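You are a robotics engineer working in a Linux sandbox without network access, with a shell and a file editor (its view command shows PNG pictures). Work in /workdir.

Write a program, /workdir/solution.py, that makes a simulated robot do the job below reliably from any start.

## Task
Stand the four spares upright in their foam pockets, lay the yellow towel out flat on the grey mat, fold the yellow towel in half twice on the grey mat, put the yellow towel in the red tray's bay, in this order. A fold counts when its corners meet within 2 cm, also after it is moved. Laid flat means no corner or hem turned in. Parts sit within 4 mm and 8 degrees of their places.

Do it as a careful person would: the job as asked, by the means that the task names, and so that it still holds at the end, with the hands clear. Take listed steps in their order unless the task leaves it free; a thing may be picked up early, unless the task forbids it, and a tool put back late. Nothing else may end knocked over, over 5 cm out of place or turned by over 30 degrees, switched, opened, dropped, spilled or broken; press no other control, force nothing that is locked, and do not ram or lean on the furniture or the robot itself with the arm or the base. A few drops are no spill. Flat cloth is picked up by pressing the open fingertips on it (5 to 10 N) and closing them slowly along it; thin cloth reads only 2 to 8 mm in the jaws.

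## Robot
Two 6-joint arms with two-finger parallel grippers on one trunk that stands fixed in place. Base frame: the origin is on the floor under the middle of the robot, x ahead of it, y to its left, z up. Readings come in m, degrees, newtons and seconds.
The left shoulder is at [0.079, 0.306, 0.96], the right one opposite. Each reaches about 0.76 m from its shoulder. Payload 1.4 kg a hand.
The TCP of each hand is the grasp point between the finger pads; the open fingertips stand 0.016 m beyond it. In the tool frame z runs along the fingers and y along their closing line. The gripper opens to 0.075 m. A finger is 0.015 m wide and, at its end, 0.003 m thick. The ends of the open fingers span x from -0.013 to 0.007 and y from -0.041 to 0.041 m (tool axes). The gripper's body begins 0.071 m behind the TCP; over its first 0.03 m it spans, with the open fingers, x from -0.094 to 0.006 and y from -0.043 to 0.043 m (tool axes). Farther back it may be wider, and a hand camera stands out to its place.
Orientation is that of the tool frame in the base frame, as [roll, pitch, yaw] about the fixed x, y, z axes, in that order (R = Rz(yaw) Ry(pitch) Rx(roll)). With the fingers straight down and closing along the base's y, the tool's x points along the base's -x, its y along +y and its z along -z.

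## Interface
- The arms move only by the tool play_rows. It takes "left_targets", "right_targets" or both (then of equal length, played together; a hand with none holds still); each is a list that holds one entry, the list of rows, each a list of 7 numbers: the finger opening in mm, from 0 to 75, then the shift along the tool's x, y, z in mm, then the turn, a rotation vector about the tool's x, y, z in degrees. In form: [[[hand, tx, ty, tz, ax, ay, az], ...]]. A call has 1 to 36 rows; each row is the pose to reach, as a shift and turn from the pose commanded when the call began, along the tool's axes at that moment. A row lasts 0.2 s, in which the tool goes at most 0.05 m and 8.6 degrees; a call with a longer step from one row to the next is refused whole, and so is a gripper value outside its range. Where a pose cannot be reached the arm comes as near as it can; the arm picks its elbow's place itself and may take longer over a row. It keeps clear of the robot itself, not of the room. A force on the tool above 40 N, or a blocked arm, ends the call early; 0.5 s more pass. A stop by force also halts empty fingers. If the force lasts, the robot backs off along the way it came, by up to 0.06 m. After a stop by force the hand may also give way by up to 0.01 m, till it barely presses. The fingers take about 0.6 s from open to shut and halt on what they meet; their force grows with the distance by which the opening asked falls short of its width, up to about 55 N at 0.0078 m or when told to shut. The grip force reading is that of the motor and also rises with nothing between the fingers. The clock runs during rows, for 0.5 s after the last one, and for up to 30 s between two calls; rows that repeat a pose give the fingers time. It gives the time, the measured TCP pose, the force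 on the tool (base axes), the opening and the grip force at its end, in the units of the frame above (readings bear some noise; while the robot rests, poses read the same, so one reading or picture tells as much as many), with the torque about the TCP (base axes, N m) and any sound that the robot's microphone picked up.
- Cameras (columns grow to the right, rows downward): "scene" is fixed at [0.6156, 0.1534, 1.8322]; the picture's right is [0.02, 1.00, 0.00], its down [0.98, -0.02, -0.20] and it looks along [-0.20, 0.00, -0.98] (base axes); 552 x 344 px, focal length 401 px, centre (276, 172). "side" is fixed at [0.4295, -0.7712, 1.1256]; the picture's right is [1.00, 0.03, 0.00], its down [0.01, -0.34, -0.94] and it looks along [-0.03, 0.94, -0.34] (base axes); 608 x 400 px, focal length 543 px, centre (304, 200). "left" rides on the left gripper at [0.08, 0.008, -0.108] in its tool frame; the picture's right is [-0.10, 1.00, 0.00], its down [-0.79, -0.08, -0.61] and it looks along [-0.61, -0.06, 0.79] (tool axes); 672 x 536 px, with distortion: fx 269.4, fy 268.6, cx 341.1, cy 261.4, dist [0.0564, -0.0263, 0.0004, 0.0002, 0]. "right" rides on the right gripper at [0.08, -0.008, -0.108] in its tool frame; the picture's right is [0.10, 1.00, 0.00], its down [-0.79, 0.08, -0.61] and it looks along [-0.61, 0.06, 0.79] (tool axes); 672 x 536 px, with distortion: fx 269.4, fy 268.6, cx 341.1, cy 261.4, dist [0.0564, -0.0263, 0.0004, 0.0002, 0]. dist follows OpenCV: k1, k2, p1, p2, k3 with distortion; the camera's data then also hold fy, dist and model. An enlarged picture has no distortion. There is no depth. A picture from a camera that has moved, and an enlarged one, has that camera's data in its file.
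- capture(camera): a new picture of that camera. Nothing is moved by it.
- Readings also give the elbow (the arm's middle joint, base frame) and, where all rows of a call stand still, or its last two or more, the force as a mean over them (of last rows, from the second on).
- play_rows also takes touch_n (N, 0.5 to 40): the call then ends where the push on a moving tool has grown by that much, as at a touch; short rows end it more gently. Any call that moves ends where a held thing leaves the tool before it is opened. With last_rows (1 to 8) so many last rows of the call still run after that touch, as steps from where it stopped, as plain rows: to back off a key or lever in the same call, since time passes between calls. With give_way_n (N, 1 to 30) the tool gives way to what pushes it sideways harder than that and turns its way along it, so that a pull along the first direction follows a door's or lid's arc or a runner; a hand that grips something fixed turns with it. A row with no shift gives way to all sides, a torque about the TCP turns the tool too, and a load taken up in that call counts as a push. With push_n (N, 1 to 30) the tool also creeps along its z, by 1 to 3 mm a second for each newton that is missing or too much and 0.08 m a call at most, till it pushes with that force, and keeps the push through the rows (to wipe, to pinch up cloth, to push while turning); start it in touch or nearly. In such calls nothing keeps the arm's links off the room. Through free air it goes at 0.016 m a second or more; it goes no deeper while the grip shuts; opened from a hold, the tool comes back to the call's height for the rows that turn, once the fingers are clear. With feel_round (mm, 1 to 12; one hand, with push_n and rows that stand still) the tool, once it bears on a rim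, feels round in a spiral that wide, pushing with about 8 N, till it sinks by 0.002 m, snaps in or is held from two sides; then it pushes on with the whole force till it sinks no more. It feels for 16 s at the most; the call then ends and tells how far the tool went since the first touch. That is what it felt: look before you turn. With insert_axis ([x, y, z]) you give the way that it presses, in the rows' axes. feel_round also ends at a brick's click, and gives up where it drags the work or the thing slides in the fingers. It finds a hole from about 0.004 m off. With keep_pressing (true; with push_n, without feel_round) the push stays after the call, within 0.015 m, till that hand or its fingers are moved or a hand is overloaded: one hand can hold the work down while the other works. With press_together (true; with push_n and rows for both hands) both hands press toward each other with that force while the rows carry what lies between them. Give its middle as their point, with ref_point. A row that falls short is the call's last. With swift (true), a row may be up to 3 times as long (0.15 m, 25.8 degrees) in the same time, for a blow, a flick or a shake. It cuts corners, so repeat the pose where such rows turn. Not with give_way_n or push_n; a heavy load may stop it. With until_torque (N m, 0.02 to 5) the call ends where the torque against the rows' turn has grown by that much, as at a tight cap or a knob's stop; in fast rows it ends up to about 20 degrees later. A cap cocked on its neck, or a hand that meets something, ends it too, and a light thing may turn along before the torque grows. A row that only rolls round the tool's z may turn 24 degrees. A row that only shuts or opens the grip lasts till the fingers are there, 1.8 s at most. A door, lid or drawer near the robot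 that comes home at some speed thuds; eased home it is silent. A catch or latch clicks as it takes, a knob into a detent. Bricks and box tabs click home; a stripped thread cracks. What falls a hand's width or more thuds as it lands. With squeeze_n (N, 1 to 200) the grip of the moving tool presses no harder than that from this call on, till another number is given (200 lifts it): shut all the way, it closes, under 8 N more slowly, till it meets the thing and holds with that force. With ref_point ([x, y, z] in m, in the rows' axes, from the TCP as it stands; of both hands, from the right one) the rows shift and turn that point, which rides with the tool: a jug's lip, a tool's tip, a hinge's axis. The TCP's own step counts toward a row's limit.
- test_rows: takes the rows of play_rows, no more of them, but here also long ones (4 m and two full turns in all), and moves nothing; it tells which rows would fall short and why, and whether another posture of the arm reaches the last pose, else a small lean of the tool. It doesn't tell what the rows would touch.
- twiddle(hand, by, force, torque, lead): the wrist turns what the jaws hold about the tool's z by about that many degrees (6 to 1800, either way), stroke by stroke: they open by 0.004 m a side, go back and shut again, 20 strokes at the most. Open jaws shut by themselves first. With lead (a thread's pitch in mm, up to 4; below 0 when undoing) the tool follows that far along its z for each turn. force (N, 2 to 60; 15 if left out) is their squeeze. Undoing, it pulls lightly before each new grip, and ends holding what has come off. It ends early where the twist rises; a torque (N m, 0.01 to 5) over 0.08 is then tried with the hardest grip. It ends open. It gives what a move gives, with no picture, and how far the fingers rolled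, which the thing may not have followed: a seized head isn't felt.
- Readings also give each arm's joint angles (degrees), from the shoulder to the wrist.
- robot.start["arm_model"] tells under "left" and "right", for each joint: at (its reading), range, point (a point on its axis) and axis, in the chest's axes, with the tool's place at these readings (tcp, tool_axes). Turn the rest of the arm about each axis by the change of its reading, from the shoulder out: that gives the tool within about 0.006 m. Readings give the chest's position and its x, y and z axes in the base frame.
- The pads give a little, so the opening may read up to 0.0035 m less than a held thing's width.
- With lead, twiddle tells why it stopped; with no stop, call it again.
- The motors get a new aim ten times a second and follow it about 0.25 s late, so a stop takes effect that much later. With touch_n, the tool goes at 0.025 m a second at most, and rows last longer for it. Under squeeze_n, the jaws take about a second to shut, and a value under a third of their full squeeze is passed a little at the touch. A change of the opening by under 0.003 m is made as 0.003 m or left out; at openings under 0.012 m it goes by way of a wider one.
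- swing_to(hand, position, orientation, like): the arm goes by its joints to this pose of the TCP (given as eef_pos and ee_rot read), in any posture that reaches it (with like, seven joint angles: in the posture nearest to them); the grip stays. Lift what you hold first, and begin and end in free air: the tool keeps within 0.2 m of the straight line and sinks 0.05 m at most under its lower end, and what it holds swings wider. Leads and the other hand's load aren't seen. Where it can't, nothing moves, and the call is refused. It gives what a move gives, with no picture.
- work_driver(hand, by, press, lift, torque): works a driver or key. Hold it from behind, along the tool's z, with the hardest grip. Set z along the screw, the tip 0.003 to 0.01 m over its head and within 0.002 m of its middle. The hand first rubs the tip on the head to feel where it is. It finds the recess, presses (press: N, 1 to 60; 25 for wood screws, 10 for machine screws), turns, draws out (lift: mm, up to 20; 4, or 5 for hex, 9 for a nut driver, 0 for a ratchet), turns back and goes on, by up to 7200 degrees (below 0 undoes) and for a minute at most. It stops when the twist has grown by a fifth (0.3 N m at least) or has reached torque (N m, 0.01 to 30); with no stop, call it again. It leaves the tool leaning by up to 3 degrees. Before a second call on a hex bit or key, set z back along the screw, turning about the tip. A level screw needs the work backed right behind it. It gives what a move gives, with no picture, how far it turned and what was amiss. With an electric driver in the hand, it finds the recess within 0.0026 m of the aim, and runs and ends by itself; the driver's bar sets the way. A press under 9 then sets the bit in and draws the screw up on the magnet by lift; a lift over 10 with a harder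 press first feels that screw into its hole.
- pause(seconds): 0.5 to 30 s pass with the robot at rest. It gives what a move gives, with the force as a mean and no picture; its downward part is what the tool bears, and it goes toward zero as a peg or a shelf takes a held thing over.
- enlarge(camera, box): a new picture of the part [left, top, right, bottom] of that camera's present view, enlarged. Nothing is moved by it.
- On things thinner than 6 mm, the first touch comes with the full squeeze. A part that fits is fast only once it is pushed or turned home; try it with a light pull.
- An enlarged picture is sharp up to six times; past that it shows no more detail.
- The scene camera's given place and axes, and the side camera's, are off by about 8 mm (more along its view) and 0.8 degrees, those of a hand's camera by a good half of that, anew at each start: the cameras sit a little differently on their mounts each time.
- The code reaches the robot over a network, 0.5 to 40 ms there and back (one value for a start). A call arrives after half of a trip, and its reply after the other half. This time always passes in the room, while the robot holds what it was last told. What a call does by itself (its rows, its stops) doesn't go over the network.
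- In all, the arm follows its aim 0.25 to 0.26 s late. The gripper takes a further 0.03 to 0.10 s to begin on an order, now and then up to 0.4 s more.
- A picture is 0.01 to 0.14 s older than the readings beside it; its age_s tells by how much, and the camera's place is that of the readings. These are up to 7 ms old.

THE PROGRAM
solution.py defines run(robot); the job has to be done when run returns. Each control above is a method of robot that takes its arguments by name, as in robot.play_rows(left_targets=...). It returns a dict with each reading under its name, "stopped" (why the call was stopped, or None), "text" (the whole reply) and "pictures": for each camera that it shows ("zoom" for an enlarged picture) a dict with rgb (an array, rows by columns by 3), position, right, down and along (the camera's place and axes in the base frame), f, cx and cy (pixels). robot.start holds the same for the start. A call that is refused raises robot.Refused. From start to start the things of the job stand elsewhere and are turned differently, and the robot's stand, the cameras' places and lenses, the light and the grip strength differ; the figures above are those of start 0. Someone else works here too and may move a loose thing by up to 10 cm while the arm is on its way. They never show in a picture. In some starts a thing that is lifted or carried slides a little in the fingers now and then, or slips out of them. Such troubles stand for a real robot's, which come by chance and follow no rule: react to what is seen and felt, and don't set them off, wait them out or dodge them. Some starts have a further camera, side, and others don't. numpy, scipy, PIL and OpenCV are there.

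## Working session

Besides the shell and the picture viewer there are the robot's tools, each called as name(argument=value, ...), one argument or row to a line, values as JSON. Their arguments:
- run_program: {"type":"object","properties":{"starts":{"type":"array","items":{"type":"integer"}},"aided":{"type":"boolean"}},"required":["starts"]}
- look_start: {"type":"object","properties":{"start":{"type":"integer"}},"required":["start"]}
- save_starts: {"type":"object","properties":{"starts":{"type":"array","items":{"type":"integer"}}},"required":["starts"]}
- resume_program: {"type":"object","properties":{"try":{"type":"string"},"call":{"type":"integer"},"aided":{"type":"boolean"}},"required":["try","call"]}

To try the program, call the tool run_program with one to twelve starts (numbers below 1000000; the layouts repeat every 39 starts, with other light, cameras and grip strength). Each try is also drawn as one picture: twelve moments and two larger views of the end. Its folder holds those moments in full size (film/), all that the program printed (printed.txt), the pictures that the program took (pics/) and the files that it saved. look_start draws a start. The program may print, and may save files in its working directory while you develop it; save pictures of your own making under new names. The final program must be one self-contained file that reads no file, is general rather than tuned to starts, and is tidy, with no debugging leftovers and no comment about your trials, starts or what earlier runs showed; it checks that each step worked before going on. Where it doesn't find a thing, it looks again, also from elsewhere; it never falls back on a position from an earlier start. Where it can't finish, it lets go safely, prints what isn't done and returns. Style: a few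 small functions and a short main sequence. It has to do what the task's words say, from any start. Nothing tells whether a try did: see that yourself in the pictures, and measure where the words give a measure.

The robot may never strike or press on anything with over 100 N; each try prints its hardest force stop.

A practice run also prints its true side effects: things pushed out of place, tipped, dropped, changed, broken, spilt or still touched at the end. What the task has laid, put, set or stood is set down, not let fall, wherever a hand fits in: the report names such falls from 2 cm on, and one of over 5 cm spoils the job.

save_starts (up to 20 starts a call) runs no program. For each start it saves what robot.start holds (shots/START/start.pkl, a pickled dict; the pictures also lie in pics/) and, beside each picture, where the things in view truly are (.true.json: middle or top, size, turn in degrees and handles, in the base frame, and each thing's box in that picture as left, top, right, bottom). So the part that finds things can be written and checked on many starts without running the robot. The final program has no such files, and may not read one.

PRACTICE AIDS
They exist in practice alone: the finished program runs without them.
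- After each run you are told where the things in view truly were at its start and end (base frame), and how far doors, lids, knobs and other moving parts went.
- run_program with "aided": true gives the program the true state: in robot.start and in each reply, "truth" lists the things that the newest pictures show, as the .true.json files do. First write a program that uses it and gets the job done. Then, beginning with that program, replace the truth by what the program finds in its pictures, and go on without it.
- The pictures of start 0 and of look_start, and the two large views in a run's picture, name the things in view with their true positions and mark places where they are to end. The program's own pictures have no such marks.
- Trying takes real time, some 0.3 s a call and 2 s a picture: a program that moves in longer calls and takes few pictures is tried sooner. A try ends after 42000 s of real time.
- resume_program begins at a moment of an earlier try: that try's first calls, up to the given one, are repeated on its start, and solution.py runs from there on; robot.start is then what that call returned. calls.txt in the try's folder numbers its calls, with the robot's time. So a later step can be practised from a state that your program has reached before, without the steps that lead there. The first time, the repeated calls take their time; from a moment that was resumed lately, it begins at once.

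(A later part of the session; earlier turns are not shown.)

```bash
cd /workdir; cat src/a_base.py src/b_sight.py
```

```text
"""Stands four spares in their foam pockets, then spreads, folds and stows the yellow towel."""
import copy
import functools
import itertools

import cv2
import numpy as np
from scipy import ndimage
from scipy.optimize import lsq_linear
from scipy.spatial.transform import Rotation
import pickle, time  #dbg
LOG = []  #dbg
def note(*words):  #dbg
    if not LOG: LOG.append(open('log.txt', 'a', buffering=1)); np.set_printoptions(precision=4, suppress=True, linewidth=220)  #dbg
    print(*words, file=LOG[0])  #dbg

HANDS = ("left", "right")
SIDE, OTHER = {"left": 1, "right": -1}, {"left": "right", "right": "left"}
X, Y, Z = np.eye(3)

# Sizes in metres.
TABLE, TABLE_SIZE, TABLE_SHIFT = 0.735, (0.58, 1.2), 0.05
MAT_SIZE = (0.45, 0.70)
TRAY_SIZE, TRAY_RIM = (0.36, 0.23), TABLE + 0.030
BAY_SIZE, BAY_SHIFT, BAY_FLOOR = (0.27, 0.224), 0.042, TABLE + 0.004
FOAM_SIZE, FOAM_SHIFT, FOAM_TOP, POCKET_FLOOR = (0.084, 0.224), -0.135, TABLE + 0.020, TABLE + 0.006
BOARD_SIZE, BOARD_TOP = (0.32, 0.13), TABLE + 0.009
DECK_SIZE, DECK_TOP, TRAVEL = (0.35, 0.88), 0.865, 0.91
FINGERTIP = 0.016


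class Trouble(Exception):
    """A step could not be done."""


# ---------------------------------------------------------------- geometry

def norm(v):
    return float(np.linalg.norm(v))


def first(items):
    return items[0]


def unit(v):
    return np.asarray(v, float) / max(norm(v), 1e-9)


def turn(vector):
    return cv2.Rodrigues(np.asarray(vector, float))[0]


def angle_of(R):
    return Rotation.from_matrix(R).as_rotvec()


def aligned(a, b):
    """The least turn that brings direction a to direction b."""
    return turn(unit(np.cross(a, b)) * np.arctan2(norm(np.cross(a, b)), a @ b))


def heading(yaw):
    return np.array([np.cos(yaw), np.sin(yaw), 0.0])


def bearing(v):
    return float(np.arctan2(v[1], v[0]))


def at_height(p, z):
    return np.array([p[0], p[1], z], float)


def tilt(axis):
    return float(np.arccos(np.clip(axis[2], -1, 1)))


def compose(a, b):
    """Pose b, which is given in the frame of pose a, in the base frame."""
    return a[0] + a[1] @ b[0], a[1] @ b[1]


def inverse(pose):
    return -pose[1].T @ pose[0], pose[1].T


def placed(pose, points):
    return pose[0] + points @ pose[1].T


def raised(pose, height):
    return pose[0] + height * Z, pose[1]


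def shifted(pose, change, pivot):
    """A pose moved by change[:3] and turned about the pivot by change[3:]."""
    Q = turn(change[3:])
    return pivot + change[:3] + Q @ (pose[0] - pivot), Q @ pose[1]


def hand_down(closing, pitch=0.0):
    """The tool with its fingers down and closing along a level line, pitched about that line."""
    y = unit(at_height(closing, 0))
    return turn(-y * pitch) @ np.c_[np.cross(y, -Z), y, -Z]


class Rect:
    """A level rectangle; its first axis points along yaw."""

    def __init__(self, centre, yaw, size):
        self.centre, self.yaw, self.size = np.array(centre, float), yaw, np.array(size, float)
        self.axes = turn(Z * yaw)
        self.pose = self.centre, self.axes

    def point(self, a, b, up=0.0):
        return self.centre + self.axes @ [a, b, up]

    def local(self, points):
        return (np.asarray(points) - self.centre) @ self.axes

    def outside(self, points):
        """How far points lie beyond the outline; negative inside."""
        return (np.abs(self.local(points)[..., :2]) - self.size / 2).max(-1)

    def corners(self):
        return np.array([self.point(*self.size * signs / 2) for signs in ((-1, -1), (1, -1), (1, 1), (-1, 1))])


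# ---------------------------------------------------------------- pictures

GREY, DARK, WHITE, WOOD, RED, PALE, YELLOW, AMBER, GREEN, NAVY, BLUE, UNSEEN = (1 << i for i in range(12))
DULL, ANY = GREY | DARK | WHITE, UNSEEN - 1


class View:
    """A picture with its camera, and a colour class for each pixel."""

    def __init__(self, picture, pose=None):
        self.picture, self.rgb = picture, picture["rgb"].astype(np.float32)
        self.pose = pose or self.stated_pose(picture)
        self.focal = np.array([picture["f"], picture.get("fy", picture["f"])])
        self.middle = np.array([picture["cx"], picture["cy"]]) - 0.5
        self.dist = np.array(picture.get("dist", np.zeros(5)), float)
        self.limit = np.array(self.rgb.shape[1::-1]) - 1

    @staticmethod
    def stated_pose(picture):
        u, _, v = np.linalg.svd(np.c_[picture["right"], picture["down"], picture["along"]])
        return np.array(picture["position"], float), u @ v

    def project(self, points, pose=None):
        eye, R = pose or self.pose
        P = (np.asarray(points, float) - eye) @ R
        flat = np.clip(P[..., :2] / np.maximum(P[..., 2:], 1e-6), -3, 3)
        x, y = flat[..., 0], flat[..., 1]
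        r = np.minimum(x * x + y * y, 2.8)
        k1, k2, p1, p2, _ = self.dist
        g = 1 + k1 * r + k2 * r * r
        bent = [x * g + 2 * p1 * x * y + p2 * (r + 2 * x * x), y * g + p1 * (r + 2 * y * y) + 2 * p2 * x * y]
        return np.stack(bent, -1) * self.focal + self.middle

    def rays(self, pixels):
        K = np.array([[self.focal[0], 0, self.middle[0]], [0, self.focal[1], self.middle[1]], [0, 0, 1]])
        flat = cv2.undistortPoints(np.asarray(pixels, float).reshape(-1, 1, 2), K, self.dist).reshape(-1, 2)
        return np.c_[flat, np.ones(len(flat))] @ self.pose[1].T

    def on_level(self, pixels, z):
        rays = self.rays(pixels)
        return self.pose[0] + rays * ((z - self.pose[0][2]) / rays[:, 2])[:, None]

    def holds(self, pixels, margin=0):
        return ((pixels >= margin) & (pixels <= self.limit - margin)).all(-1)

    def sample(self, image, pixels):
        at = np.asarray(pixels, np.float32)
        grid = at.reshape(-1, at.shape[-2], 2)
        values = cv2.remap(image, grid[..., 0], grid[..., 1], cv2.INTER_LINEAR, borderMode=cv2.BORDER_REPLICATE)
        return values.reshape(at.shape[:-1] + image.shape[2:])

    def classes_at(self, pixels):
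        i = np.clip(np.rint(pixels), 0, self.limit).astype(int)
        return np.where(self.holds(pixels), self.classes[i[..., 1], i[..., 0]], UNSEEN)

    def tones(self):
        light = np.log(cv2.GaussianBlur(self.rgb, (0, 0), 0.8) + 4)
        return np.dstack([light[..., 0] - light[..., 1], light[..., 2] - light[..., 1], light[..., 1]])

    def find_grey(self, centre, size):
        """The tone of the mat, which is sought in a square round the centre."""
        pixels = self.project(level_grid(centre, (size, size), 0.016).reshape(-1, 3))
        seen = self.sample(self.tones(), pixels)[self.holds(pixels)]
        seen = seen[(np.abs(seen[:, 0] + 0.06) < 0.15) & (seen[:, 1] > -0.08) & (seen[:, 1] < 0.4)]
        if len(seen) < 10:
            raise Trouble("the mat is not in view")
        return np.median(seen[seen[:, 2] > np.percentile(seen[:, 2], 90) - 0.45], 0)

    def classify(self, grey):
        """Sorts the pixels by their colour relative to that of the mat."""
        self.grey, self.tone = grey, self.tones() - np.float32(grey)
        red, blue, bright = self.tone.transpose(2, 0, 1)
        rules = {RED: (red > 0.5) & (blue > -0.5) & (bright + red > -1.2), YELLOW: (blue < -0.6) & (red > 0.05),
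                 AMBER: (blue < -0.47) & (red > 0.25), GREEN: (red < -0.45) & (blue < -0.25),
                 BLUE: (blue > 0.3) & (blue + 0.55 * red > 0.21) | (blue > 0.42),
                 NAVY: (blue > 0.18) & (red < -0.13), DARK: bright < -0.8, PALE: (red < -0.06) & (blue < -0.05),
                 WOOD: (blue < -0.19) & (red > 0.04), WHITE: (blue < 0.25 * (bright - 0.3).clip(-0.2)) & (red < 0.14)}
        self.classes = np.select(list(rules.values()), list(rules), GREY).astype(np.int16)
        return self

    def edge_offsets(self, pixels, normals, inner, outer, reach):
        """How far along each normal the picture changes from the inner colours to the outer ones.

        Where these are the same, it has to get brighter."""
        steps = np.arange(-reach - 4, reach + 5)
        probes = pixels[:, None] + steps[None, :, None] * normals[:, None]
        classes, colours = self.classes_at(probes), self.sample(self.rgb, probes)
        before, after = classes & inner[:, None] > 0, classes & outer[:, None] > 0
        slope = np.zeros(classes.shape)
        slope[:, 1:-1] = np.linalg.norm(colours[:, 2:] - colours[:, :-2], axis=2)
        score = slope / (1 + (steps / (0.7 * reach + 1)) ** 2)
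        score[:, 4:-4] *= before[:, 1:-7] & before[:, 2:-6] & after[:, 6:-2] & after[:, 7:-1]
        score[:, 1:-1] *= (inner != outer)[:, None] | (colours[:, 2:, 1] > colours[:, :-2, 1])
        rows, peak = np.arange(len(pixels)), score[:, 4:-4].argmax(1) + 4
        a, b, c = (slope[rows, peak + k] for k in (-1, 0, 1))
        return steps[peak] + np.clip(0.5 * (a - c) / np.minimum(a - 2 * b + c, -1e-3), -1, 1), score[rows, peak] > 3


def level_grid(centre, size, step):
    a, b = (np.arange(-s / 2, s / 2 + 1e-6, step) for s in size)
    return centre + np.stack(np.meshgrid(a, b, [0], indexing="ij"), -1)[:, :, 0]


def outline(rect, inner, outer, eye=None, heights=(TABLE,) * 4, step=0.008):
    """Edge samples of a rectangle: rows of point, step to the next, inner and outer colours.

    With an eye, the sides that face it are taken at these heights."""
    rows, corners = [], rect.corners()
    for a, b, height in zip(corners, np.roll(corners, -1, 0), heights):
        points = np.linspace(a, b, round(norm(b - a) / step + 0.1))[1:-1]
        if eye is not None and (eye - a) @ np.cross(b - a, Z) > 0:
            points[:, 2] = height
        rows.append(np.c_[points, np.tile([*(points[1] - points[0]), inner, outer], (len(points), 1))])
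    return np.vstack(rows)


def tray_edges(tray, eye, step=0.008):
    foam = Rect(at_height(tray.point(FOAM_SHIFT, 0), FOAM_TOP), tray.yaw, FOAM_SIZE)
    return np.vstack([outline(tray, RED, DULL | WOOD, eye, step=step),
                      outline(foam, DULL, RED, eye, (TRAY_RIM, BAY_FLOOR, TRAY_RIM, TRAY_RIM), step)])


def fit_edges(view, model, prior, reaches):
    """Finds the parameters with which model(parameters), a camera pose and edge samples, fits the view.

    Returns them with their covariance and the indices of the samples that agree."""
    x, stiffness = np.zeros(len(prior)), np.linalg.inv(prior)
    for reach in reaches:
        pose, edges = model(x)
        pixels = view.project(edges[:, :3], pose)
        along = view.project(edges[:, :3] + 0.1 * edges[:, 3:6], pose) - pixels
        normals = along[:, ::-1] * [-1, 1] / np.linalg.norm(along, axis=1, keepdims=True).clip(1e-9)
        offsets, found = view.edge_offsets(pixels, normals, *edges[:, 6:].T.astype(int), reach)
        nudged = (model(x + d) for d in np.eye(len(x)) * 1e-6)
        moves = [((view.project(e[:, :3], p) - pixels) * normals).sum(1) / 1e-6 for p, e in nudged]
        misfit, J, step = -offsets[found], np.transpose(moves)[found], np.zeros(len(x))
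        for share in (0.5, 0.35, 0.25, 0.18, 0.18):
            error, scale = misfit + J @ step, max(0.6, reach * share)
            weight = 1 / (2 * scale * (1 + (error / scale) ** 2)) ** 2
            H = J.T @ (J * weight[:, None]) + stiffness
            step -= np.linalg.solve(H, J.T @ (weight * error) + stiffness @ (x + step))
        x = x + step
    return x, np.linalg.inv(H), np.flatnonzero(found)[np.abs(misfit + J @ step) < 0.4 * reach]


def spread(*sigmas):
    return np.diag(np.hstack(sigmas).astype(float) ** 2)


def find_rect(view, size, z, own, around):
    """The rectangle of this size, in front of the robot, that best holds its own colours within the others."""
    step, rim = 0.005, 7
    centre = np.array([0.45, 0.1, z])
    cells = np.rint(np.array(size) / step).astype(int)
    best = -np.inf, None
    for yaw in np.radians(np.arange(-87, 91, 3)):
        grid = centre + level_grid(np.zeros(3), (1.4, 1.4), step) @ turn(Z * yaw).T
        classes = view.classes_at(view.project(grid))
        score = ((classes & own > 0).astype(np.float32) - (classes & around > 0)) * (grid[..., 0] > 0.17)
        inside, ringed = (cv2.boxFilter(score, -1, tuple((cells + k)[::-1].tolist()), normalize=False,
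                                        borderType=cv2.BORDER_CONSTANT) for k in (0, 2 * rim))
        total = inside - (ringed - inside).clip(0) - 0.7 * (ringed - inside).clip(max=0)
        peak = np.unravel_index(total.argmax(), total.shape)
        if total[peak] > best[0]:
            best = total[peak], Rect(grid[peak], yaw, size)
    return best[1]


class Bench:
    """Where the mat, the tray and the board lie, and where the scene camera truly is."""

    def __init__(self, picture):
        view = View(picture)
        view.classify(view.find_grey([0.45, 0.1, TABLE], 0.5))
        self.mat = find_rect(view, MAT_SIZE, TABLE, GREY, WOOD)
        self.grey = view.classify(view.find_grey(self.mat.centre, 0.42)).grey
        self.eye = view.pose
        self.find_loose(view)
        self.refine(view, camera=1.0)

    def follow(self, view):
        """Finds the tray and the board anew if a scene view no longer shows them where they were."""
        strange = [np.mean(view.classes_at(view.project(placed(rect.pose, level_grid(0 * Z, rect.size, 0.01))))
                           & (WOOD | GREY) > 0) for rect in (self.bay, self.board)]
        if strange[0] > 0.1 or strange[1] > 0.15:
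            note("MOVED", strange)  #dbg
            self.find_loose(view)
        self.refine(view, camera=0.01)

    def find_loose(self, view):
        self.tray = find_rect(view, TRAY_SIZE, TRAY_RIM, RED, GREY | WOOD)
        self.board = find_rect(view, BOARD_SIZE, BOARD_TOP, PALE, GREY | WOOD)

    @property
    def foam(self):
        return Rect(at_height(self.tray.point(FOAM_SHIFT, 0), FOAM_TOP), self.tray.yaw, FOAM_SIZE)

    @property
    def bay(self):
        return Rect(at_height(self.tray.point(BAY_SHIFT, 0), BAY_FLOOR), self.tray.yaw, BAY_SIZE)

    def edges(self, eye, rects=None):
        mat, tray, board = rects or (self.mat, self.tray, self.board)
        return np.vstack([outline(mat, DULL, WOOD), outline(board, PALE | WHITE, GREY | DARK | WOOD),
                          tray_edges(tray, eye)])

    def refine(self, view, camera):
        def guess(x):
            rects = [Rect(r.centre + [a, b, 0], r.yaw + c, r.size)
                     for r, (a, b, c) in zip((self.mat, self.tray, self.board), x[6:].reshape(3, 3))]
            return shifted(self.eye, x[:6], self.eye[0]), rects

        def model(x):
            pose, rects = guess(x)
            return pose, self.edges(self.eye[0], rects)

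        prior = spread([0.01 * camera] * 3, [0.014 * camera] * 3, [0.02, 0.02, 0.05] * 3)
        self.eye, (self.mat, self.tray, self.board) = guess(fit_edges(view, model, prior, (12, 8, 5, 3, 3))[0])
```

```bash
cd /workdir; cat src/c_arm.py
```

```text
# ---------------------------------------------------------------- arms

JOINTS = [0, 1, 3, 4, 5, 6]
BACKLASH = np.radians([0.22, 0.0, 0.0, 0.2, 0.0, 0.47])
SLACK = np.radians([0.3, 1.32, 0.95, 0.8, 0.5, 0.5]) + BACKLASH  # how far a joint trails its command
STIFFNESS = np.array([80.0, 80.0, 80.0, 10.0, 10.0, 10.0])       # N m per radian


class Chain:
    """The kinematics of one arm, up to the middle between its fingertips."""

    def __init__(self, start, hand, error=np.zeros(12)):
        model, chest = start["arm_model"][hand], np.array(start["chest position"])
        points, axes = np.array(model["point"])[JOINTS] + chest, np.array(model["axis"])[JOINTS]
        tool = Rotation.from_matrix(np.transpose(model["tool_axes"])).as_matrix()
        self.home = np.radians(model["at"])[JOINTS] - error[:6]
        self.range = np.radians(model["range"])[JOINTS].T
        self.safe = self.range + np.radians([[1, 1, 20, 1, 1, 1], [-1] * 6])
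        self.easy = self.range + np.radians([[4, 4, 30, 4, 4, 4], [-4] * 6])
        self.tip = shifted((model["tcp"] + chest + FINGERTIP * tool[:, 2], tool), error[6:], points[0])
        self.points = np.array([shifted((p, tool), error[6:], points[0])[0] for p in points])
        self.axes = np.array([turn(error[9:]) @ unit(a) for a in axes])

    def pose(self, q):
        """The fingertip pose at these joint angles, and its Jacobian."""
        R, t, points, axes = np.eye(3), np.zeros(3), [], []
        for point, axis, angle in zip(self.points, self.axes, q - self.home):
            points.append(R @ point + t)
            axes.append(R @ axis)
            R = R @ turn(axis * angle)
            t = points[-1] - R @ point
        p = R @ self.tip[0] + t
        return (p, R @ self.tip[1]), np.c_[np.cross(axes, p - points), axes].T

    def solve(self, goal, q=None, limits=None):
        """Joint angles that reach the goal's position and, as nearly as the arm can, its orientation."""
        low, high = self.easy if limits is None else limits
        q = np.clip(self.guess(goal) if q is None else q, low, high)
        for weights in np.repeat([[1.0, 0.02], [1.0, 0.007]], 3, axis=1):
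            for _ in range(30):
                (p, R), J = self.pose(q)
                error = np.r_[weights * np.r_[goal[0] - p, angle_of(goal[1] @ R.T)], np.zeros(6)]
                slopes = np.r_[J * weights[:, None], 0.07 * weights[3] * np.eye(6)]
                step = lsq_linear(slopes, error, (low - q, high - q), "bvls").x
                q = q + step * min(1, 0.3 / (np.abs(step).max() + 1e-9))
                if np.abs(step).max() < 3e-4:
                    break
        return q

    def guess(self, goal):
        q = np.radians([0.0, 45, 80, 50, 90, 0])
        q[0] = bearing(goal[0] - self.points[0]) * self.axes[0, 2]
        (_, R), J = self.pose(q)
        q[5] = angle_of(goal[1] @ R.T) @ J[3:, 5]
        return q


class Arm:
    """One arm: its readings, what it was last told, and what its camera has shown of its errors."""

    def __init__(self, start, hand):
        self.start, self.hand = start, hand
        self.stated = self.true = Chain(start, hand)
        self.base = self.stated.points[0]
        # Errors of the six joints, of the base's pose and of the camera's mount.
        self.error = np.zeros(18)
        self.doubt = spread([0.015] + [0.035] * 5, [0.015, 0.015, 0.004], [0.004, 0.004, 0.012],
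                            [0.005] * 3, [0.006] * 3)
        self.play, self.strain, self.sag = np.zeros(6), np.zeros(6), np.radians([0, -0.22, -0.25, 0, 0, 0])
        self.read(start)
        self.command, self.aim, self.q_seen = self.reading, self.pose, self.q
        self.opening, self.grey = 0.075, None

    def read(self, reply):
        R = Rotation.from_euler("xyz", reply[self.hand + "_ee_rot"], degrees=True).as_matrix()
        self.reading = reply[self.hand + "_eef_pos"] + FINGERTIP * R[:, 2], R
        self.angles = [float(angle) for angle in reply[self.hand + "_joint angles"]]
        self.q = self.stated.solve(self.reading, np.radians(self.angles)[JOINTS], self.stated.range) - self.play
        self.pose = self.true.pose(self.q)[0]
        self.width, self.squeeze = reply[self.hand + "_grip_width"], reply[self.hand + "_gripper_force"]
        self.force = np.array(reply[self.hand + "_force"])

    def nearest(self, goal):
        """The pose that the arm would take for this goal."""
        return self.true.pose(self.true.solve(goal))[0]

    def reaches(self, goal, slant=0.02):
        p, R = self.nearest(goal)
        return norm(p - goal[0]) < 0.002 and norm(angle_of(R @ goal[1].T)) < slant

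    def commands(self, path, forces):
        """Poses to command so that the soft joints follow the path and press with these forces."""
        lag = self.stated.solve(self.command, self.q, self.stated.range) - self.q - self.strain - self.sag
        lag = np.clip(lag, -1.6 * SLACK, 1.6 * SLACK)
        low, high, poses = np.minimum(-SLACK, lag), np.maximum(SLACK, lag), []
        for before, q, force in zip([self.q] + path, path, forces):
            lag = np.clip(lag + 12 * (q - before), low, high)
            self.strain = self.true.pose(q)[1][:3].T @ force / STIFFNESS
            told = np.clip(q + lag + self.strain + self.sag, *(self.stated.range + [[0.01], [-0.01]]))
            poses.append(self.stated.pose(told)[0])
        self.lag, self.play = lag, BACKLASH * np.clip(lag / SLACK, -1, 1)
        return poses

    def row(self, pose, opening):
        (p0, R0), (p, R) = self.command, pose
        shift = R0.T @ (p - p0 - FINGERTIP * (R - R0)[:, 2])
        return np.r_[opening * 1000, shift * 1000, np.degrees(angle_of(R0.T @ R))].tolist()

    def camera(self, picture):
        """The camera's believed pose, and how it depends on the errors."""
        (eye, axes), (p, R) = View.stated_pose(picture), self.reading
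        mount = R.T @ (eye - p), R.T @ axes
        mount = shifted(mount, self.error[12:], mount[0])
        (p, R), J = self.true.pose(self.q)
        eye = p + R @ mount[0]
        slopes = np.c_[lever(eye - p) @ J, lever(eye - self.base), np.kron(np.eye(2), R)]
        return (eye, R @ mount[1]), slopes

    def finger_offset(self, pictures):
        """How far from their stated place, in tool axes, the pictures show the ends of the open fingers."""
        view, (p, R) = View(pictures[-1]), self.reading
        light = cv2.GaussianBlur(np.float32([picture["rgb"] for picture in pictures]).max((0, 3)), (0, 0), 0.5)
        ends = np.array([p + R @ [0.007, side * (self.width / 2 + 0.0015), 0] for side in (-1, 1)])
        patch, found = np.stack(np.meshgrid(np.arange(-30, 30, 0.25), np.arange(-26, 36, 0.25)), -1), []
        for pixel in view.project(ends):
            values = view.sample(light, pixel + patch)
            blobs = ndimage.label(values < np.percentile(values, [4, 50]).mean())[0]
            rows, columns = np.nonzero(blobs == np.bincount(blobs[-1], blobs[-1] > 0).argmax())
            found.append(pixel + [patch[0, columns[rows < rows.min() + 6], 0].mean(), patch[rows.min(), 0, 1]])
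        a, b = view.rays(found)
        depths = np.linalg.lstsq(np.c_[-a, b], ends[1] - ends[0], rcond=None)[0]
        return R.T @ (view.pose[0] + np.c_[a, b] @ depths / 2 - ends.mean(0))

    def learn_fingers(self, offset):
        slopes = np.c_[np.zeros((3, 12)), -lever(np.array([-0.075, 0, 0.124]))[:3]]
        left_over = spread([0.0006] * 3)
        self.learn(slopes, slopes @ self.doubt @ slopes.T + left_over, offset - slopes @ self.error, left_over)

    def learn(self, slopes, prior, change, left_over):
        """Kalman update from a fit that began with this prior and ended at change with left_over doubt."""
        gain = self.doubt @ slopes.T @ np.linalg.inv(prior)
        self.error = self.error + gain @ change
        self.doubt = self.doubt - gain @ (prior - left_over) @ gain.T
        self.true = Chain(self.start, self.hand, self.error[:12])
        self.pose = self.true.pose(self.q)[0]


def lever(arm):
    """How a small shift and turn about a pivot move a point at this distance from it."""
    return np.block([[np.eye(3), np.cross(np.eye(3), arm).T], [np.zeros((3, 3)), np.eye(3)]])


def between(a, b, share):
    return a[0] + (b[0] - a[0]) * share, a[1] @ turn(angle_of(a[1].T @ b[1]) * share)


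def around(base, a, b, share):
    """A point on the way from a to b, which is straight except where it would pass close to the base."""
    p = a + (b - a) * share
    out, least = at_height(p - base, 0), min(0.22, norm((a - base)[:2]), norm((b - base)[:2]))
    return p + unit(out) * max(0.0, least - norm(out))


def rows_needed(a, b):
    return max(norm(b[0] - a[0]) / 0.046, norm(angle_of(a[1].T @ b[1])) / 0.146)


class Rig:
    """The robot: moves both arms in the frame of the bench, and takes located pictures."""

    def __init__(self, robot):
        self.robot, self.t = robot, 0.0
        self.arm = {hand: Arm(robot.start, hand) for hand in HANDS}
        self.scene = robot.start["pictures"]["scene"]
        self.bench, self.terrain, self.spares, self.missed = None, None, make_spares(), []

    def call(self, control, **arguments):
        reply = getattr(self.robot, control)(**arguments)
        if "left_eef_pos" in reply:
            for arm in self.arm.values():
                arm.read(reply)
                if reply.get("stopped"):
                    arm.command, arm.strain = arm.reading, np.zeros(6)
        self.last = reply  #dbg
        self.t = reply.get("t", self.t)
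        if "truth" in reply: self.truth = {**getattr(self, "truth", {}), **{t["name"]: t for t in reply["truth"]}}  #dbg
        return reply

    def play(self, paths, openings=None, forces=None, **options):
        """Follows joint paths of equal length; returns why that was stopped, if it was."""
        count = len(next(iter(paths.values())))
        plans, rows = {}, {hand: [] for hand in paths}
        for hand, path in paths.items():
            arm = self.arm[hand]
            push = np.broadcast_to((forces or {}).get(hand, 0.0), (count, 3))
            plans[hand] = [arm.command] + arm.commands(path, push)
            arm.aim = arm.true.pose(path[-1])[0]
        for i in range(count):
            parts = int(max(rows_needed(*plan[i:i + 2]) for plan in plans.values())) + 1
            for hand, plan in plans.items():
                opening = openings[hand][i] if openings else self.arm[hand].opening
                rows[hand] += [(between(*plan[i:i + 2], (k + 1) / parts), opening) for k in range(parts)]
        while rows[hand]:
            turned = [max(norm(self.arm[h].row(*rows[h][k])[4:]) for h in rows) for k in range(len(rows[hand]))]
            length = min(36, np.argmax(np.r_[turned, 180] > 165))
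            batch, rows = {h: r[:length] for h, r in rows.items()}, {h: r[length:] for h, r in rows.items()}
            targets = {hand + "_targets": [[self.arm[hand].row(*r) for r in batch[hand]]] for hand in batch}
            reply = self.call("play_rows", **targets, **options)
            for hand in batch:
                arm = self.arm[hand]
                arm.command, arm.opening = arm.command if reply["stopped"] else batch[hand][-1][0], batch[hand][-1][1]
                if not reply["stopped"] and any(key.startswith(hand + " hand out of reach") for key in reply):
                    arm.command, arm.strain = arm.stated.pose(arm.q + arm.lag + arm.sag)[0], np.zeros(6)
                    note("SHORT", hand, [v for k, v in reply.items() if "out of reach" in k])  #dbg
            if reply["stopped"]:
                note("STOP", reply["stopped"][:110])  #dbg
                break
        for hand in paths: a = self.arm[hand]; note(f"   t={reply['t']} {hand} p={a.pose[0]} e={np.round((a.pose[0] - a.aim[0]) * 1000, 1)} r={np.degrees(angle_of(a.pose[1] @ a.aim[1].T)).round(1)} tilt={np.degrees(tilt(-a.pose[1][:, 2])):.0f} F={a.force} w={a.width} g={a.squeeze} dq={np.degrees(a.q - paths[hand][-1]).round(1)}")  #dbg
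        return reply["stopped"]

    def move(self, ways, step=0.04, swing=False, opening=None, **options):
        """Takes each hand through its poses: along straight lines, or round its base with swing."""
        ways = {hand: way if isinstance(way, list) else [way] for hand, way in ways.items()}
        paths = {hand: [self.arm[hand].q] for hand in ways}
        legs = list(zip(*ways.values()))
        for goals in legs:
            ends = {}
            for hand, goal in zip(ways, goals):
                chain = self.arm[hand].true
                ends[hand] = [(q, chain.pose(q)[0]) for q in (paths[hand][-1], chain.solve(goal))]
            length = max(max(norm(b[0] - a[0]) / step, np.abs(q1 - q0).max() / 0.14)
                         for (q0, a), (q1, b) in ends.values())
            shares = np.linspace(0, 1, int(length) + 2)[1:]
            if goals is legs[-1] and length * step > 0.012:
                shares = np.r_[shares[:-1], 1 - shares[0] * np.array([0.4, 0.12, 0])]
            for hand, ((q0, a), (q1, b)) in ends.items():
                chain = self.arm[hand].true
                for share in shares:
                    q, p = q0 + (q1 - q0) * share, a[0] + (b[0] - a[0]) * share
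                    if swing:
                        p = around(self.arm[hand].base, a[0], b[0], share)
                    paths[hand].append(chain.solve((p, chain.pose(q)[0][1]), q, chain.safe))
        for hand in ways if opening is not None else ():
            self.arm[hand].opening = opening
        return self.play({hand: path[1:] for hand, path in paths.items()}, **options)

    def travel(self, goals, height=TRAVEL, **options):
        """Goes up to a safe height, across, and down to the goals."""
        ways = {}
        for hand, (p, R) in goals.items():
            here, turned = self.arm[hand].pose
            ways[hand] = [(at_height(here, max(here[2], height)), turned), (at_height(p, max(p[2], height)), R), (p, R)]
        legs = [k for k in range(3) if k == 1 or any(
            norm(way[k][0] - (way[1][0] if k else self.arm[hand].pose[0])) > 0.005 for hand, way in ways.items())]
        return self.move({hand: [way[k] for k in legs] for hand, way in ways.items()}, 0.045, swing=True, **options)

    def settle(self, goals, tolerance=0.0015, tries=2):
        """Repeats the move until the hands have got there."""
        for _ in range(tries):
            off = {hand: goal for hand, goal in goals.items() if norm(self.arm[hand].pose[0] - goal[0]) > tolerance}
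            if not off:
                return
            self.move(off)

    def lift(self, hands, height, **options):
        return self.move({h: (self.arm[h].pose[0] + height * Z, self.arm[h].aim[1]) for h in hands}, **options)

    def grip(self, hands, opening, **options):
        targets = {hand + "_targets": [[[opening * 1000] + [0.0] * 6]] for hand in hands}
        self.call("play_rows", **targets, **options)
        for hand in hands:
            self.arm[hand].opening = opening
        note("   grip", self.t, [(self.arm[h].width, self.arm[h].squeeze) for h in hands], self.last["stopped"])  #dbg

    def park(self, hands=HANDS):
        """Swings the hands aside, out of the scene camera's view of the bench."""
        ways = {}
        for hand in hands:
            out = heading({"left": 1.33, "right": -0.26}[hand])
            goal = at_height(self.arm[hand].base + 0.22 * out, 0.98)
            if norm(self.arm[hand].pose[0] - goal) > 0.02:
                ways[hand] = goal, hand_down(np.cross(Z, out))
        if ways:
            self.travel(ways)

    def look(self, hand):
        """A picture from a hand, located on the bench by its edges; this also corrects the arm's model."""
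        arm = self.arm[hand]
        picture = self.call("capture", camera=hand)["pictures"][hand]
        drift = min(1.0, np.abs(arm.q - arm.q_seen).max() / 0.5)
        arm.doubt, arm.q_seen = arm.doubt + drift * spread([0.004] * 6, [0.001] * 3, [0] * 9), arm.q
        pose, slopes = arm.camera(picture)
        prior = slopes @ arm.doubt @ slopes.T + spread([0.0005] * 3, [0.002] * 3)
        view, edges = View(picture, pose), self.bench.edges(pose[0])
        arm.grey = view.classify(view.find_grey(self.bench.mat.centre, 0.42) if arm.grey is None else arm.grey).grey
        reaches = (48, 32, 20, 12, 6, 3) if np.trace(prior[3:, 3:]) > 0.03 ** 2 else (16, 10, 6, 3)
        change, left_over, agreeing = fit_edges(view, lambda x: (shifted(pose, x, pose[0]), edges), prior, reaches)
        before = arm.pose  #dbg
        if len(agreeing) >= 20:
            arm.learn(slopes, prior, change, left_over)
            view.pose = shifted(pose, change, pose[0])
        note("   look", hand, len(agreeing), "d", ((arm.pose[0] - before[0]) * 1000).round(1), np.degrees(change[3:]).round(1), "sd", (np.sqrt(np.diag(left_over))[:3] * 1000).round(1))  #dbg
        self.keep(picture, view, hand)  #dbg
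        return view

    def get_bearings(self):
        """Finds the bench, and from above it where each hand and its fingertips truly are."""
        self.park()
        self.bench = Bench(self.call("capture", camera="scene")["pictures"]["scene"])
        pictures = {hand: [] for hand in HANDS}
        for ahead, aside, up, twist in ((-0.1, 0.16, 0.2, 0.3), (-0.05, 0.15, 0.13, -0.3), (-0.08, 0.15, 0.11, 0.1)):
            middle = self.bench.mat.centre + [ahead, -0.03, up]
            self.move({h: (middle + SIDE[h] * aside * Y, hand_down(heading(np.pi / 2 - SIDE[h] * twist)))
                       for h in HANDS}, 0.045, swing=True, opening=0.075)
            for hand in HANDS:
                pictures[hand].append(self.look(hand).picture)
        for hand, arm in self.arm.items():
            arm.learn_fingers(arm.finger_offset(pictures[hand]))
            note("FINGERS", hand, (arm.finger_offset(pictures[hand]) * 1000).round(1))  #dbg

    def enlarge(self, camera, view, centre, radius):
        """An enlarged picture of what a camera, located by this view, sees around a point."""
        pixels = view.project(centre + radius * np.r_[view.pose[1].T[:2], -view.pose[1].T[:2]])
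        box = np.clip([pixels.min(0), pixels.max(0)], 0, view.limit + 1).round().astype(int)
        if (box[1] - box[0]).min() < 10:
            raise Trouble("a place is out of the camera's view")
        picture = self.call("enlarge", camera=camera, box=box.ravel().tolist())["pictures"]["zoom"]
        pose = view.pose[0], view.pose[1] @ View.stated_pose(view.picture)[1].T @ View.stated_pose(picture)[1]
        closer = View(picture, pose).classify(self.bench.grey if camera == "scene" else view.grey)
        self.keep(picture, closer, "zoom" if camera == "scene" else "near")  #dbg
        return closer

    def overview(self, centre, radius):
        return self.enlarge("scene", View(self.scene, self.bench.eye), centre, radius)

    def keep(self, picture, view, tag):  #dbg
        self.kept = getattr(self, "kept", 0) + 1  #dbg
        pickle.dump(dict(picture=picture, pose=view.pose, grey=view.grey, spares={s.name: s.pose for s in self.spares}, bench=dict(eye=self.bench.eye, **{n: (r.centre, r.yaw, r.size) for n, r in vars(self.bench).items() if isinstance(r, Rect)}), t=self.t, truth=getattr(self, "truth", None), arms={h: dict(pose=a.pose, reading=a.reading, width=a.width, error=a.error) for h, a in self.arm.items()}), open(f"v{self.kept:03d}_{tag}.pkl", "wb"))  #dbg
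        note("   view", self.kept, tag)  #dbg
```

```bash
cd /workdir; cat src/d_room.py src/h_outline.py src/i_cloth.py
```

```text
# ---------------------------------------------------------------- room for the hands

@functools.cache
def hand_points(opening):
    """Points on the outside of a hand, in tool axes from the middle between its fingertips."""
    points = [[0.087 + a, b, -0.133 + c] for a, b, c in 0.017 * np.r_[np.eye(3), -np.eye(3)]]
    points += [[x, 0, -0.135] for x in (0.02, 0.045)]
    for up in (0.0, 0.008, 0.016, 0.026, 0.04, 0.056, 0.071):
        back, thick = np.interp(up, [0, 0.04, 0.058, 0.071], [0.009, 0.04, 0.06, 0.094]), 0.003 + 0.54 * up
        for x in np.linspace(0.007, -back, 2 + int(back / 0.012)):
            points += [[x, side * (opening / 2 + t), -up] for side in (-1, 1) for t in (0, thick / 2, thick)]
    points += [[x, y, -0.08] for x in (-0.094, -0.044, 0.006) for y in (-0.043, 0, 0.043)]
    points += [[-0.044 + 0.035 * a, 0.035 * b, -up] for a, b, _ in map(heading, range(6)) for up in (0.13, 0.19)]
    return np.array(points)


class Terrain:
    """A map of the heights on the bench."""

    STEP, MIDDLE, SIZE = 0.002, np.array([0.5, 0.1, TABLE]), (1.0, 1.6)

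    def __init__(self, bench, spares):
        self.grid = level_grid(self.MIDDLE, self.SIZE, self.STEP)
        self.table = Rect(bench.mat.point(TABLE_SHIFT, 0), bench.mat.yaw, TABLE_SIZE)
        walled = np.abs(self.table.local(self.grid)[..., 1]) > TABLE_SIZE[1] / 2 + 0.01
        self.tops = np.where(walled, TABLE + 0.17, TABLE).astype(np.float32)
        for rect in (bench.board, bench.tray, bench.foam, bench.bay, Rect(DECK_TOP * Z, 0, DECK_SIZE)):
            self.cover(rect.corners(), rect.centre[2])
        for spare in spares:
            self.cover(placed(bench.foam.pose, section(spare.size + 0.005) + spare.pocket * Y), POCKET_FLOOR)

    def cells(self, points):
        cells = np.rint((np.asarray(points)[..., :2] - self.grid[0, 0, :2]) / self.STEP).astype(np.int32)
        return np.clip(cells, 0, np.subtract(self.tops.shape, 1), dtype=np.int32)

    def cover(self, points, top):
        cv2.fillConvexPoly(self.tops, cv2.convexHull(self.cells(points)[:, ::-1].copy()), float(top))

    def heap_up(self, view, colour, height):
        """Adds the heaps of cloth of this colour that a view shows."""
        mask = (view.classes_at(view.project(self.grid + 0.015 * Z)) & colour > 0).astype(np.uint8)
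        mask = cv2.morphologyEx(mask, cv2.MORPH_CLOSE, np.ones((5, 5)))
        depth = cv2.distanceTransform(cv2.morphologyEx(mask, cv2.MORPH_OPEN, np.ones((13, 13))), cv2.DIST_L2, 3)
        self.tops = np.maximum(self.tops, TABLE + np.minimum(height, np.sqrt(depth * self.STEP * 2.2 * height)))

    def including(self, spares):
        terrain = copy.copy(self)
        terrain.tops = self.tops.copy()
        for points in (placed(spare.pose, spare.hull) for spare in spares if spare.pose):
            terrain.cover(points, points[:, 2].max())
        return terrain

    def at(self, points):
        cells = self.cells(points)
        return self.tops[cells[..., 0], cells[..., 1]]

    def gaps(self, points, margin=0.0):
        """How high points are above the highest ground within a margin."""
        shifts = margin * np.array([X, Y, -X, -Y]) if margin else [0.0]
        return points[..., 2] - np.max([self.at(points + shift) for shift in shifts], 0)

    def hides(self, points):
        return self.gaps(points, 0.006) < -0.004


# ---------------------------------------------------------------- the towel's outline

TOWEL_SIZE = (0.275, 0.37)
LAYER = 0.003


class Corner:
    """A point of the outline, the two edges that leave it, and how far it is from a crisp right angle."""

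    def __init__(self, point, edges, flaw):
        self.point, self.edges, self.flaw = point, edges, flaw
        self.inward = unit(edges[0] + edges[1])


class Outline:
    """The outline of the towel in a view, as points every 2 mm, anticlockwise."""

    def __init__(self, view, height=TABLE + LAYER):
        mask = cv2.morphologyEx((view.classes == YELLOW).astype(np.uint8), cv2.MORPH_OPEN, np.ones((3, 3)))
        mask = cv2.resize(cv2.GaussianBlur(mask * 255, (0, 0), 0.7), None, fx=3, fy=3)
        contours = cv2.findContours((mask > 128).astype(np.uint8), cv2.RETR_EXTERNAL, cv2.CHAIN_APPROX_NONE)[0]
        if not contours:
            raise Trouble("the towel is not in view")
        pixels = (max(contours, key=cv2.contourArea)[:, 0] - 1) / 3
        ring = ndimage.gaussian_filter1d(view.on_level(pixels, height), 2, axis=0, mode="wrap")
        area = np.cross(ring, np.roll(ring, -1, 0))[:, 2].sum() / 2
        ring, self.area = ring[::int(np.sign(area))], abs(area)
        way = np.r_[0, np.cumsum(np.linalg.norm(np.diff(ring, axis=0), axis=1))]
        self.points = np.transpose([np.interp(np.arange(0, way[-1], 0.002), way, c) for c in ring.T])
        self.view, self.centre = view, self.points.mean(0)

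    def corners(self):
        """The outline's jutting points, the crispest first."""
        def edge(sign):
            near, middle, far = (np.roll(self.points, -sign * k, 0) for k in (3, 11, 20))
            along = (far - near) / np.linalg.norm(far - near, axis=1, keepdims=True).clip(1e-6)
            return along, sum(np.abs(np.cross(along, p - near)[:, 2]) for p in (middle, self.points))

        (ahead, bend_ahead), (behind, bend_behind) = edge(1), edge(-1)
        angle = np.arctan2(np.cross(ahead, behind)[:, 2], (ahead * behind).sum(1)) % (2 * np.pi)
        flaw = np.abs(angle - np.pi / 2) / 0.3 + (bend_ahead + bend_behind) / 0.006
        best = (flaw == ndimage.minimum_filter1d(flaw, 21, mode="wrap")) & (angle < 2.6)
        found = [Corner(self.points[i], (ahead[i], behind[i]), flaw[i]) for i in np.flatnonzero(best)]
        return sorted(found, key=lambda corner: corner.flaw)

    def bulk(self, point):
        """How much of the ground round a point the towel covers."""
        near = level_grid(point, (0.2, 0.2), 0.005)
        near = near[np.linalg.norm(near - point, axis=2) < 0.1]
        return np.mean(self.view.classes_at(self.view.project(near)) == YELLOW)

    def tip(self, outward):
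        return self.points[(self.points @ outward).argmax()]

    def nearest(self, point):
        return self.points[np.linalg.norm(self.points - point, axis=1).argmin()]

    def box(self):
        """The smallest rectangle round the outline, with its first axis nearest to x."""
        centre, size, degrees = cv2.minAreaRect(self.points[:, :2].astype(np.float32) * 1000)
        quarters = round(degrees / 90)
        size = np.roll(size, quarters) / 1000
        return Rect([*np.divide(centre, 1000), self.centre[2]], np.radians(degrees - 90 * quarters), size)

    def exposure(self, corner, edge):
        """How much of the hem that leaves a corner along this edge can be followed in the picture, from 0 to 1."""
        along, aside = np.arange(0.02, 0.2, 0.002), np.arange(-22, 23) * 0.001
        grid = corner.point + along[:, None, None] * edge + aside[None, :, None] * np.cross(Z, edge)
        tone = self.view.sample(self.view.tone, self.view.project(grid))
        shade = ndimage.gaussian_filter(tone[..., 2] + 0.3 * tone[..., 1], (2.5, 0.5))
        line, step = np.abs(shade - ndimage.median_filter(shade, (1, 13))), np.abs(np.gradient(shade, axis=1))
        total = -300 * np.abs(aside)
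        for i, evidence in enumerate(np.minimum(np.maximum(line, 2 * step) / 0.07, 1)):
            total = evidence + (np.maximum(total, ndimage.maximum_filter1d(total, 3) - 0.3) if i % 2 else total)
        return total.max() / len(along)


# ---------------------------------------------------------------- taking cloth

INSET = 0.014  # how far from a corner its hem is pinched


def leaning(R, toward, lean):
    """A hand that is turned so that its fingers point this much more toward a level direction."""
    return turn(np.cross(toward, Z) * lean) @ R


class Pinch:
    """A way to take a hem: one finger on the mat outside it, the other pressing on the cloth, tab beyond it.

    The hand's camera is to point to the side of camera if it can. In a steady pinch the hand follows the
    closing, so that the pressing finger keeps its place; on several layers it also leans over as it closes,
    so that the other finger stays on the mat and gets under them all."""

    def __init__(self, rig, hand, hem, inward, camera=None, layers=1, tab=0.024, steady=False, cost=0.0):
        arm, gap = rig.arm[hand], P["gap"] if steady else 0.011
        self.hand, self.layers, self.tab, self.steady, self.cost = hand, layers, tab, steady, np.inf
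        self.inward, self.thickness = unit(at_height(inward, 0)), layers * LAYER + P["loose"] * (layers > 1)
        self.hem, self.scoop = at_height(hem, rig.terrain.at(hem + 0.01 * self.inward)), P["scoop"] * (layers > 1)
        camera, ways = arm.base - self.hem if camera is None else camera, []
        for closing in (self.inward, -self.inward):
            wrong_side = hand_down(closing)[:, 0] @ camera < 0
            for pitch, lean in itertools.product(np.arange(-5, 6) * 0.14, (0, 0.1, 0.2, -0.1)[:4 - (layers > 1)]):
                price = cost + abs(pitch) + 3 * abs(lean) + wrong_side
                ways.append((price, closing, pitch, lean + np.arctan2(self.thickness, tab + gap)))
        for price, self.closing, self.pitch, self.lean in sorted(ways, key=first):
            self.opening = (tab + gap) / np.cos(self.lean)
            pose = self.pose()
            room = rig.terrain.gaps(placed(pose, hand_points(round(self.opening, 3))), 0.002).min()
            if room > -0.006 and arm.reaches(pose) and arm.reaches((pose[0] + 0.02 * (self.inward + Z), pose[1]), 0.06):
                self.cost = price
                break

    def pose(self, width=1.0):
        """The hand's pose when the fingers have closed to this width."""
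        width = np.clip(width, max(0.006, self.thickness), self.opening) if self.steady else self.opening
        lean = max(self.lean, min(np.arcsin(self.thickness / width), self.scoop))
        up = max(np.sin(lean) * width / 2, self.thickness - np.sin(lean) * width / 2) + abs(np.sin(self.pitch)) * 0.008
        return (self.hem + self.inward * (self.tab - np.cos(lean) * width / 2) + up * Z,
                leaning(hand_down(self.closing, self.pitch), self.inward, lean))

    def check(self, view):
        """Makes sure by the hand's view that the towel is still there; a steady pinch takes its hem from it."""
        steps = np.arange(-0.025, 0.025, 0.0005)
        yellow = view.classes_at(view.project(self.hem + LAYER * Z + np.outer(steps, self.inward))) == YELLOW
        note("   hem", round(steps[yellow.argmax()] * 1000, 1), yellow.mean().round(2))  #dbg
        if not yellow.any() or self.steady and yellow.all():
            raise Trouble("the towel is not where it was seen")
        if self.steady and abs(steps[yellow.argmax()]) < 0.012:
            self.hem = self.hem + steps[yellow.argmax()] * self.inward


def hem_pinch(rig, hand, corner, edge, **options):
    """The pinch of one of a corner's edges, close to the corner."""
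    inward = corner.inward - edge * (corner.inward @ edge)
    return Pinch(rig, hand, corner.point + INSET * edge, inward, **options)


def corner_pinch(rig, hand, corner):
    """The easiest way for this hand to take the corner."""
    ways = [Pinch(rig, hand, corner.point, corner.inward, tab=0.03)]
    if ways[0].cost > 0.3:
        ways += [hem_pinch(rig, hand, corner, edge, cost=0.15) for edge in corner.edges]
    return min(ways, key=lambda pinch: pinch.cost)


def holds_cloth(arm, layers=1):
    return arm.opening == 0 and arm.width > {1: 0.0009, 2: 0.003, 4: 0.0076}[layers]


def check_hold(rig, hands):
    if not all(holds_cloth(rig.arm[hand]) for hand in hands):
        raise Trouble("the towel is not in the fingers")


def close_on_cloth(rig, pinches):
    """Presses the open fingers down and closes them slowly, with a push for the finger that rubs on the mat."""
    steps = int((max(pinch.opening for pinch in pinches) - 0.014) / 0.004) + 1
    press = np.r_[0.5, 0.85, 0.9, 0.9, np.linspace(0.9, 1.1, steps + 4)] * P["press"]
    push = np.r_[0, 0, 0, 0, [P["push"]] * (steps + 4)]
    paths, openings, forces = {}, {}, {}
    for pinch in pinches:
        arm = rig.arm[pinch.hand]
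        lower = min(0, (arm.pose[0] - pinch.pose()[0])[2]) - 0.0015
        widths = np.r_[[pinch.opening] * 4, np.linspace(pinch.opening, 0.014, steps + 1), 0, 0, 0]
        paths[pinch.hand] = [arm.true.solve(raised(pinch.pose(w), lower), arm.q, arm.true.safe) for w in widths]
        openings[pinch.hand] = widths
        forces[pinch.hand] = np.outer(push * (pinch.layers > 1), pinch.inward) - np.outer(press, Z)
    rig.play(paths, openings, forces)
    rig.grip(list(paths), 0.0, squeeze_n=200)


def undo(rig, pinch):
    """Opens a pinch the way it was closed, so that the cloth lies down where it is, and lifts the hand."""
    arm, widths = rig.arm[pinch.hand], np.linspace(0.014, pinch.opening + 0.004, 8)
    rig.move({pinch.hand: raised(pinch.pose(0), P["undo"])}, step=0.012)
    if LOOKS: rig.look(pinch.hand); glance(rig, "placed")  #dbg
    path = [arm.true.solve(raised(pinch.pose(w), P["undo"]), arm.q, arm.true.safe) for w in widths]
    rig.play({pinch.hand: path}, {pinch.hand: widths})
    if LOOKS: rig.look(pinch.hand); glance(rig, "opened")  #dbg
    rig.lift([pinch.hand], 0.055, step=0.02)


def take(rig, *pinches):
    """Carries out pinches and lifts the cloth a little."""
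    if any(pinch.cost == np.inf for pinch in pinches):
        raise Trouble("the towel's hem cannot be reached")

    def above(height):
        return {pinch.hand: raised(pinch.pose(), height) for pinch in pinches}

    for pinch in pinches:
        rig.arm[pinch.hand].opening = pinch.opening
        note("pinch", pinch.hand, rel(rig, pinch.hem), pinch.inward, round(pinch.cost, 2), pinch.steady, pinch.tab, "pitch", round(np.degrees(pinch.pitch)), "lean", round(np.degrees(pinch.lean)))  #dbg
    rig.travel(above(0.06), squeeze_n=200)
    for pinch in pinches:
        pinch.check(rig.look(pinch.hand))
    rig.move(above(0.025), step=0.025)
    rig.settle(above(0.025), 0.006, 1)
    if any(norm(rig.arm[hand].pose[0] - goal[0]) > 0.02 for hand, goal in above(0.025).items()):
        raise Trouble("the hand did not get to the towel's hem")
    rig.move(above(0.0), step=0.007)
    if LOOKS and pinches[0].steady: [rig.look(p.hand) for p in pinches]  #dbg
    close_on_cloth(rig, pinches)
    if LOOKS and pinches[0].steady: [rig.look(p.hand) for p in pinches]; glance(rig, "closed")  #dbg
    rig.move({p.hand: (rig.arm[p.hand].pose[0] + 0.03 * Z + 0.012 * p.inward, p.pose(0)[1]) for p in pinches}, 0.015)
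    note("   held", [(rig.arm[p.hand].width, rig.arm[p.hand].squeeze) for p in pinches])  #dbg
    if pinches[0].layers > 1 and not holds_cloth(rig.arm[pinches[0].hand], pinches[0].layers):
        undo(rig, pinches[0])
        raise Trouble("the pinch missed a layer of the towel")
    if not all(holds_cloth(rig.arm[pinch.hand]) for pinch in pinches):
        rig.move(above(0.012), step=0.015)
        let_go(rig, {pinch.hand: -pinch.inward for pinch in pinches})
        raise Trouble("the pinch missed the towel")


def carry(rig, ways, step=0.03):
    if rig.move(ways, step):
        check_hold(rig, ways)
        raise Trouble("a move with the towel was stopped")
    check_hold(rig, ways)


def let_go(rig, outward):
    """Opens the hands a little and takes them up and outward, so that the ends that they held lie down."""
    rig.grip(list(outward), max(rig.arm[hand].width for hand in outward) + 0.013)
    ways = {}
    for hand, direction in outward.items():
        p, R = rig.arm[hand].pose[0], rig.arm[hand].aim[1]
        back = unit(Z + max(0.0, direction @ R[:, 2] / R[2, 2]) * direction)
        ways[hand] = [(p + out * direction + up * back, R) for out, up in ((0.008, 0.014), (0.02, 0.035), (0.02, 0.06))]
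    rig.move(ways, step=0.015)


def put_down(rig):
    """Lowers whatever part of the towel is still held onto the middle of the mat, and lets go."""
    holding = [hand for hand in HANDS if holds_cloth(rig.arm[hand])]
    for hand in holding[:1]:
        rig.grip([OTHER[hand]], 0.03)
        rig.park([OTHER[hand]])
        (p, R), middle = rig.arm[hand].pose, work_centre(rig) - 0.03 * X
        rig.move({hand: [(at_height(p, max(p[2], TABLE + 0.3)), R), (middle - 0.08 * SIDE[hand] * Y + 0.42 * Z, R),
                         (middle + 0.12 * SIDE[hand] * Y + 0.025 * Z, R)]})
        let_go(rig, {hand: SIDE[hand] * Y})


def work_centre(rig):
    """Where the towel is to lie: on the mat, between the tray and the board, as near the robot as there is room."""
    bench = rig.bench
    near = max(0.30, bench.mat.corners()[:, 0].min() + 0.02)
    right, left = bench.tray.corners()[:, 1].max(), bench.board.corners()[:, 1].min()
    y = max((right + left) / 2, min(right + 0.045 + TOWEL_SIZE[1] / 2, left - 0.012 - TOWEL_SIZE[1] / 2))
    return np.array([near + TOWEL_SIZE[0] / 2, y, TABLE])


def see_towel(rig, free=HANDS):
    """Parks the free hands and finds the towel's outline, in a view that holds all of it."""
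    rig.park(free)
    view = rig.overview(work_centre(rig) - 0.03 * X, 0.27)
    outline = Outline(view) if np.mean(view.classes == YELLOW) > 0.01 else None
    if not outline or not view.holds(view.project(outline.points), 3).all():
        outline = Outline(rig.overview(Outline(rig.overview(work_centre(rig), 0.55)).box().centre, 0.27))
    report(rig, outline)  #dbg
    return outline
```

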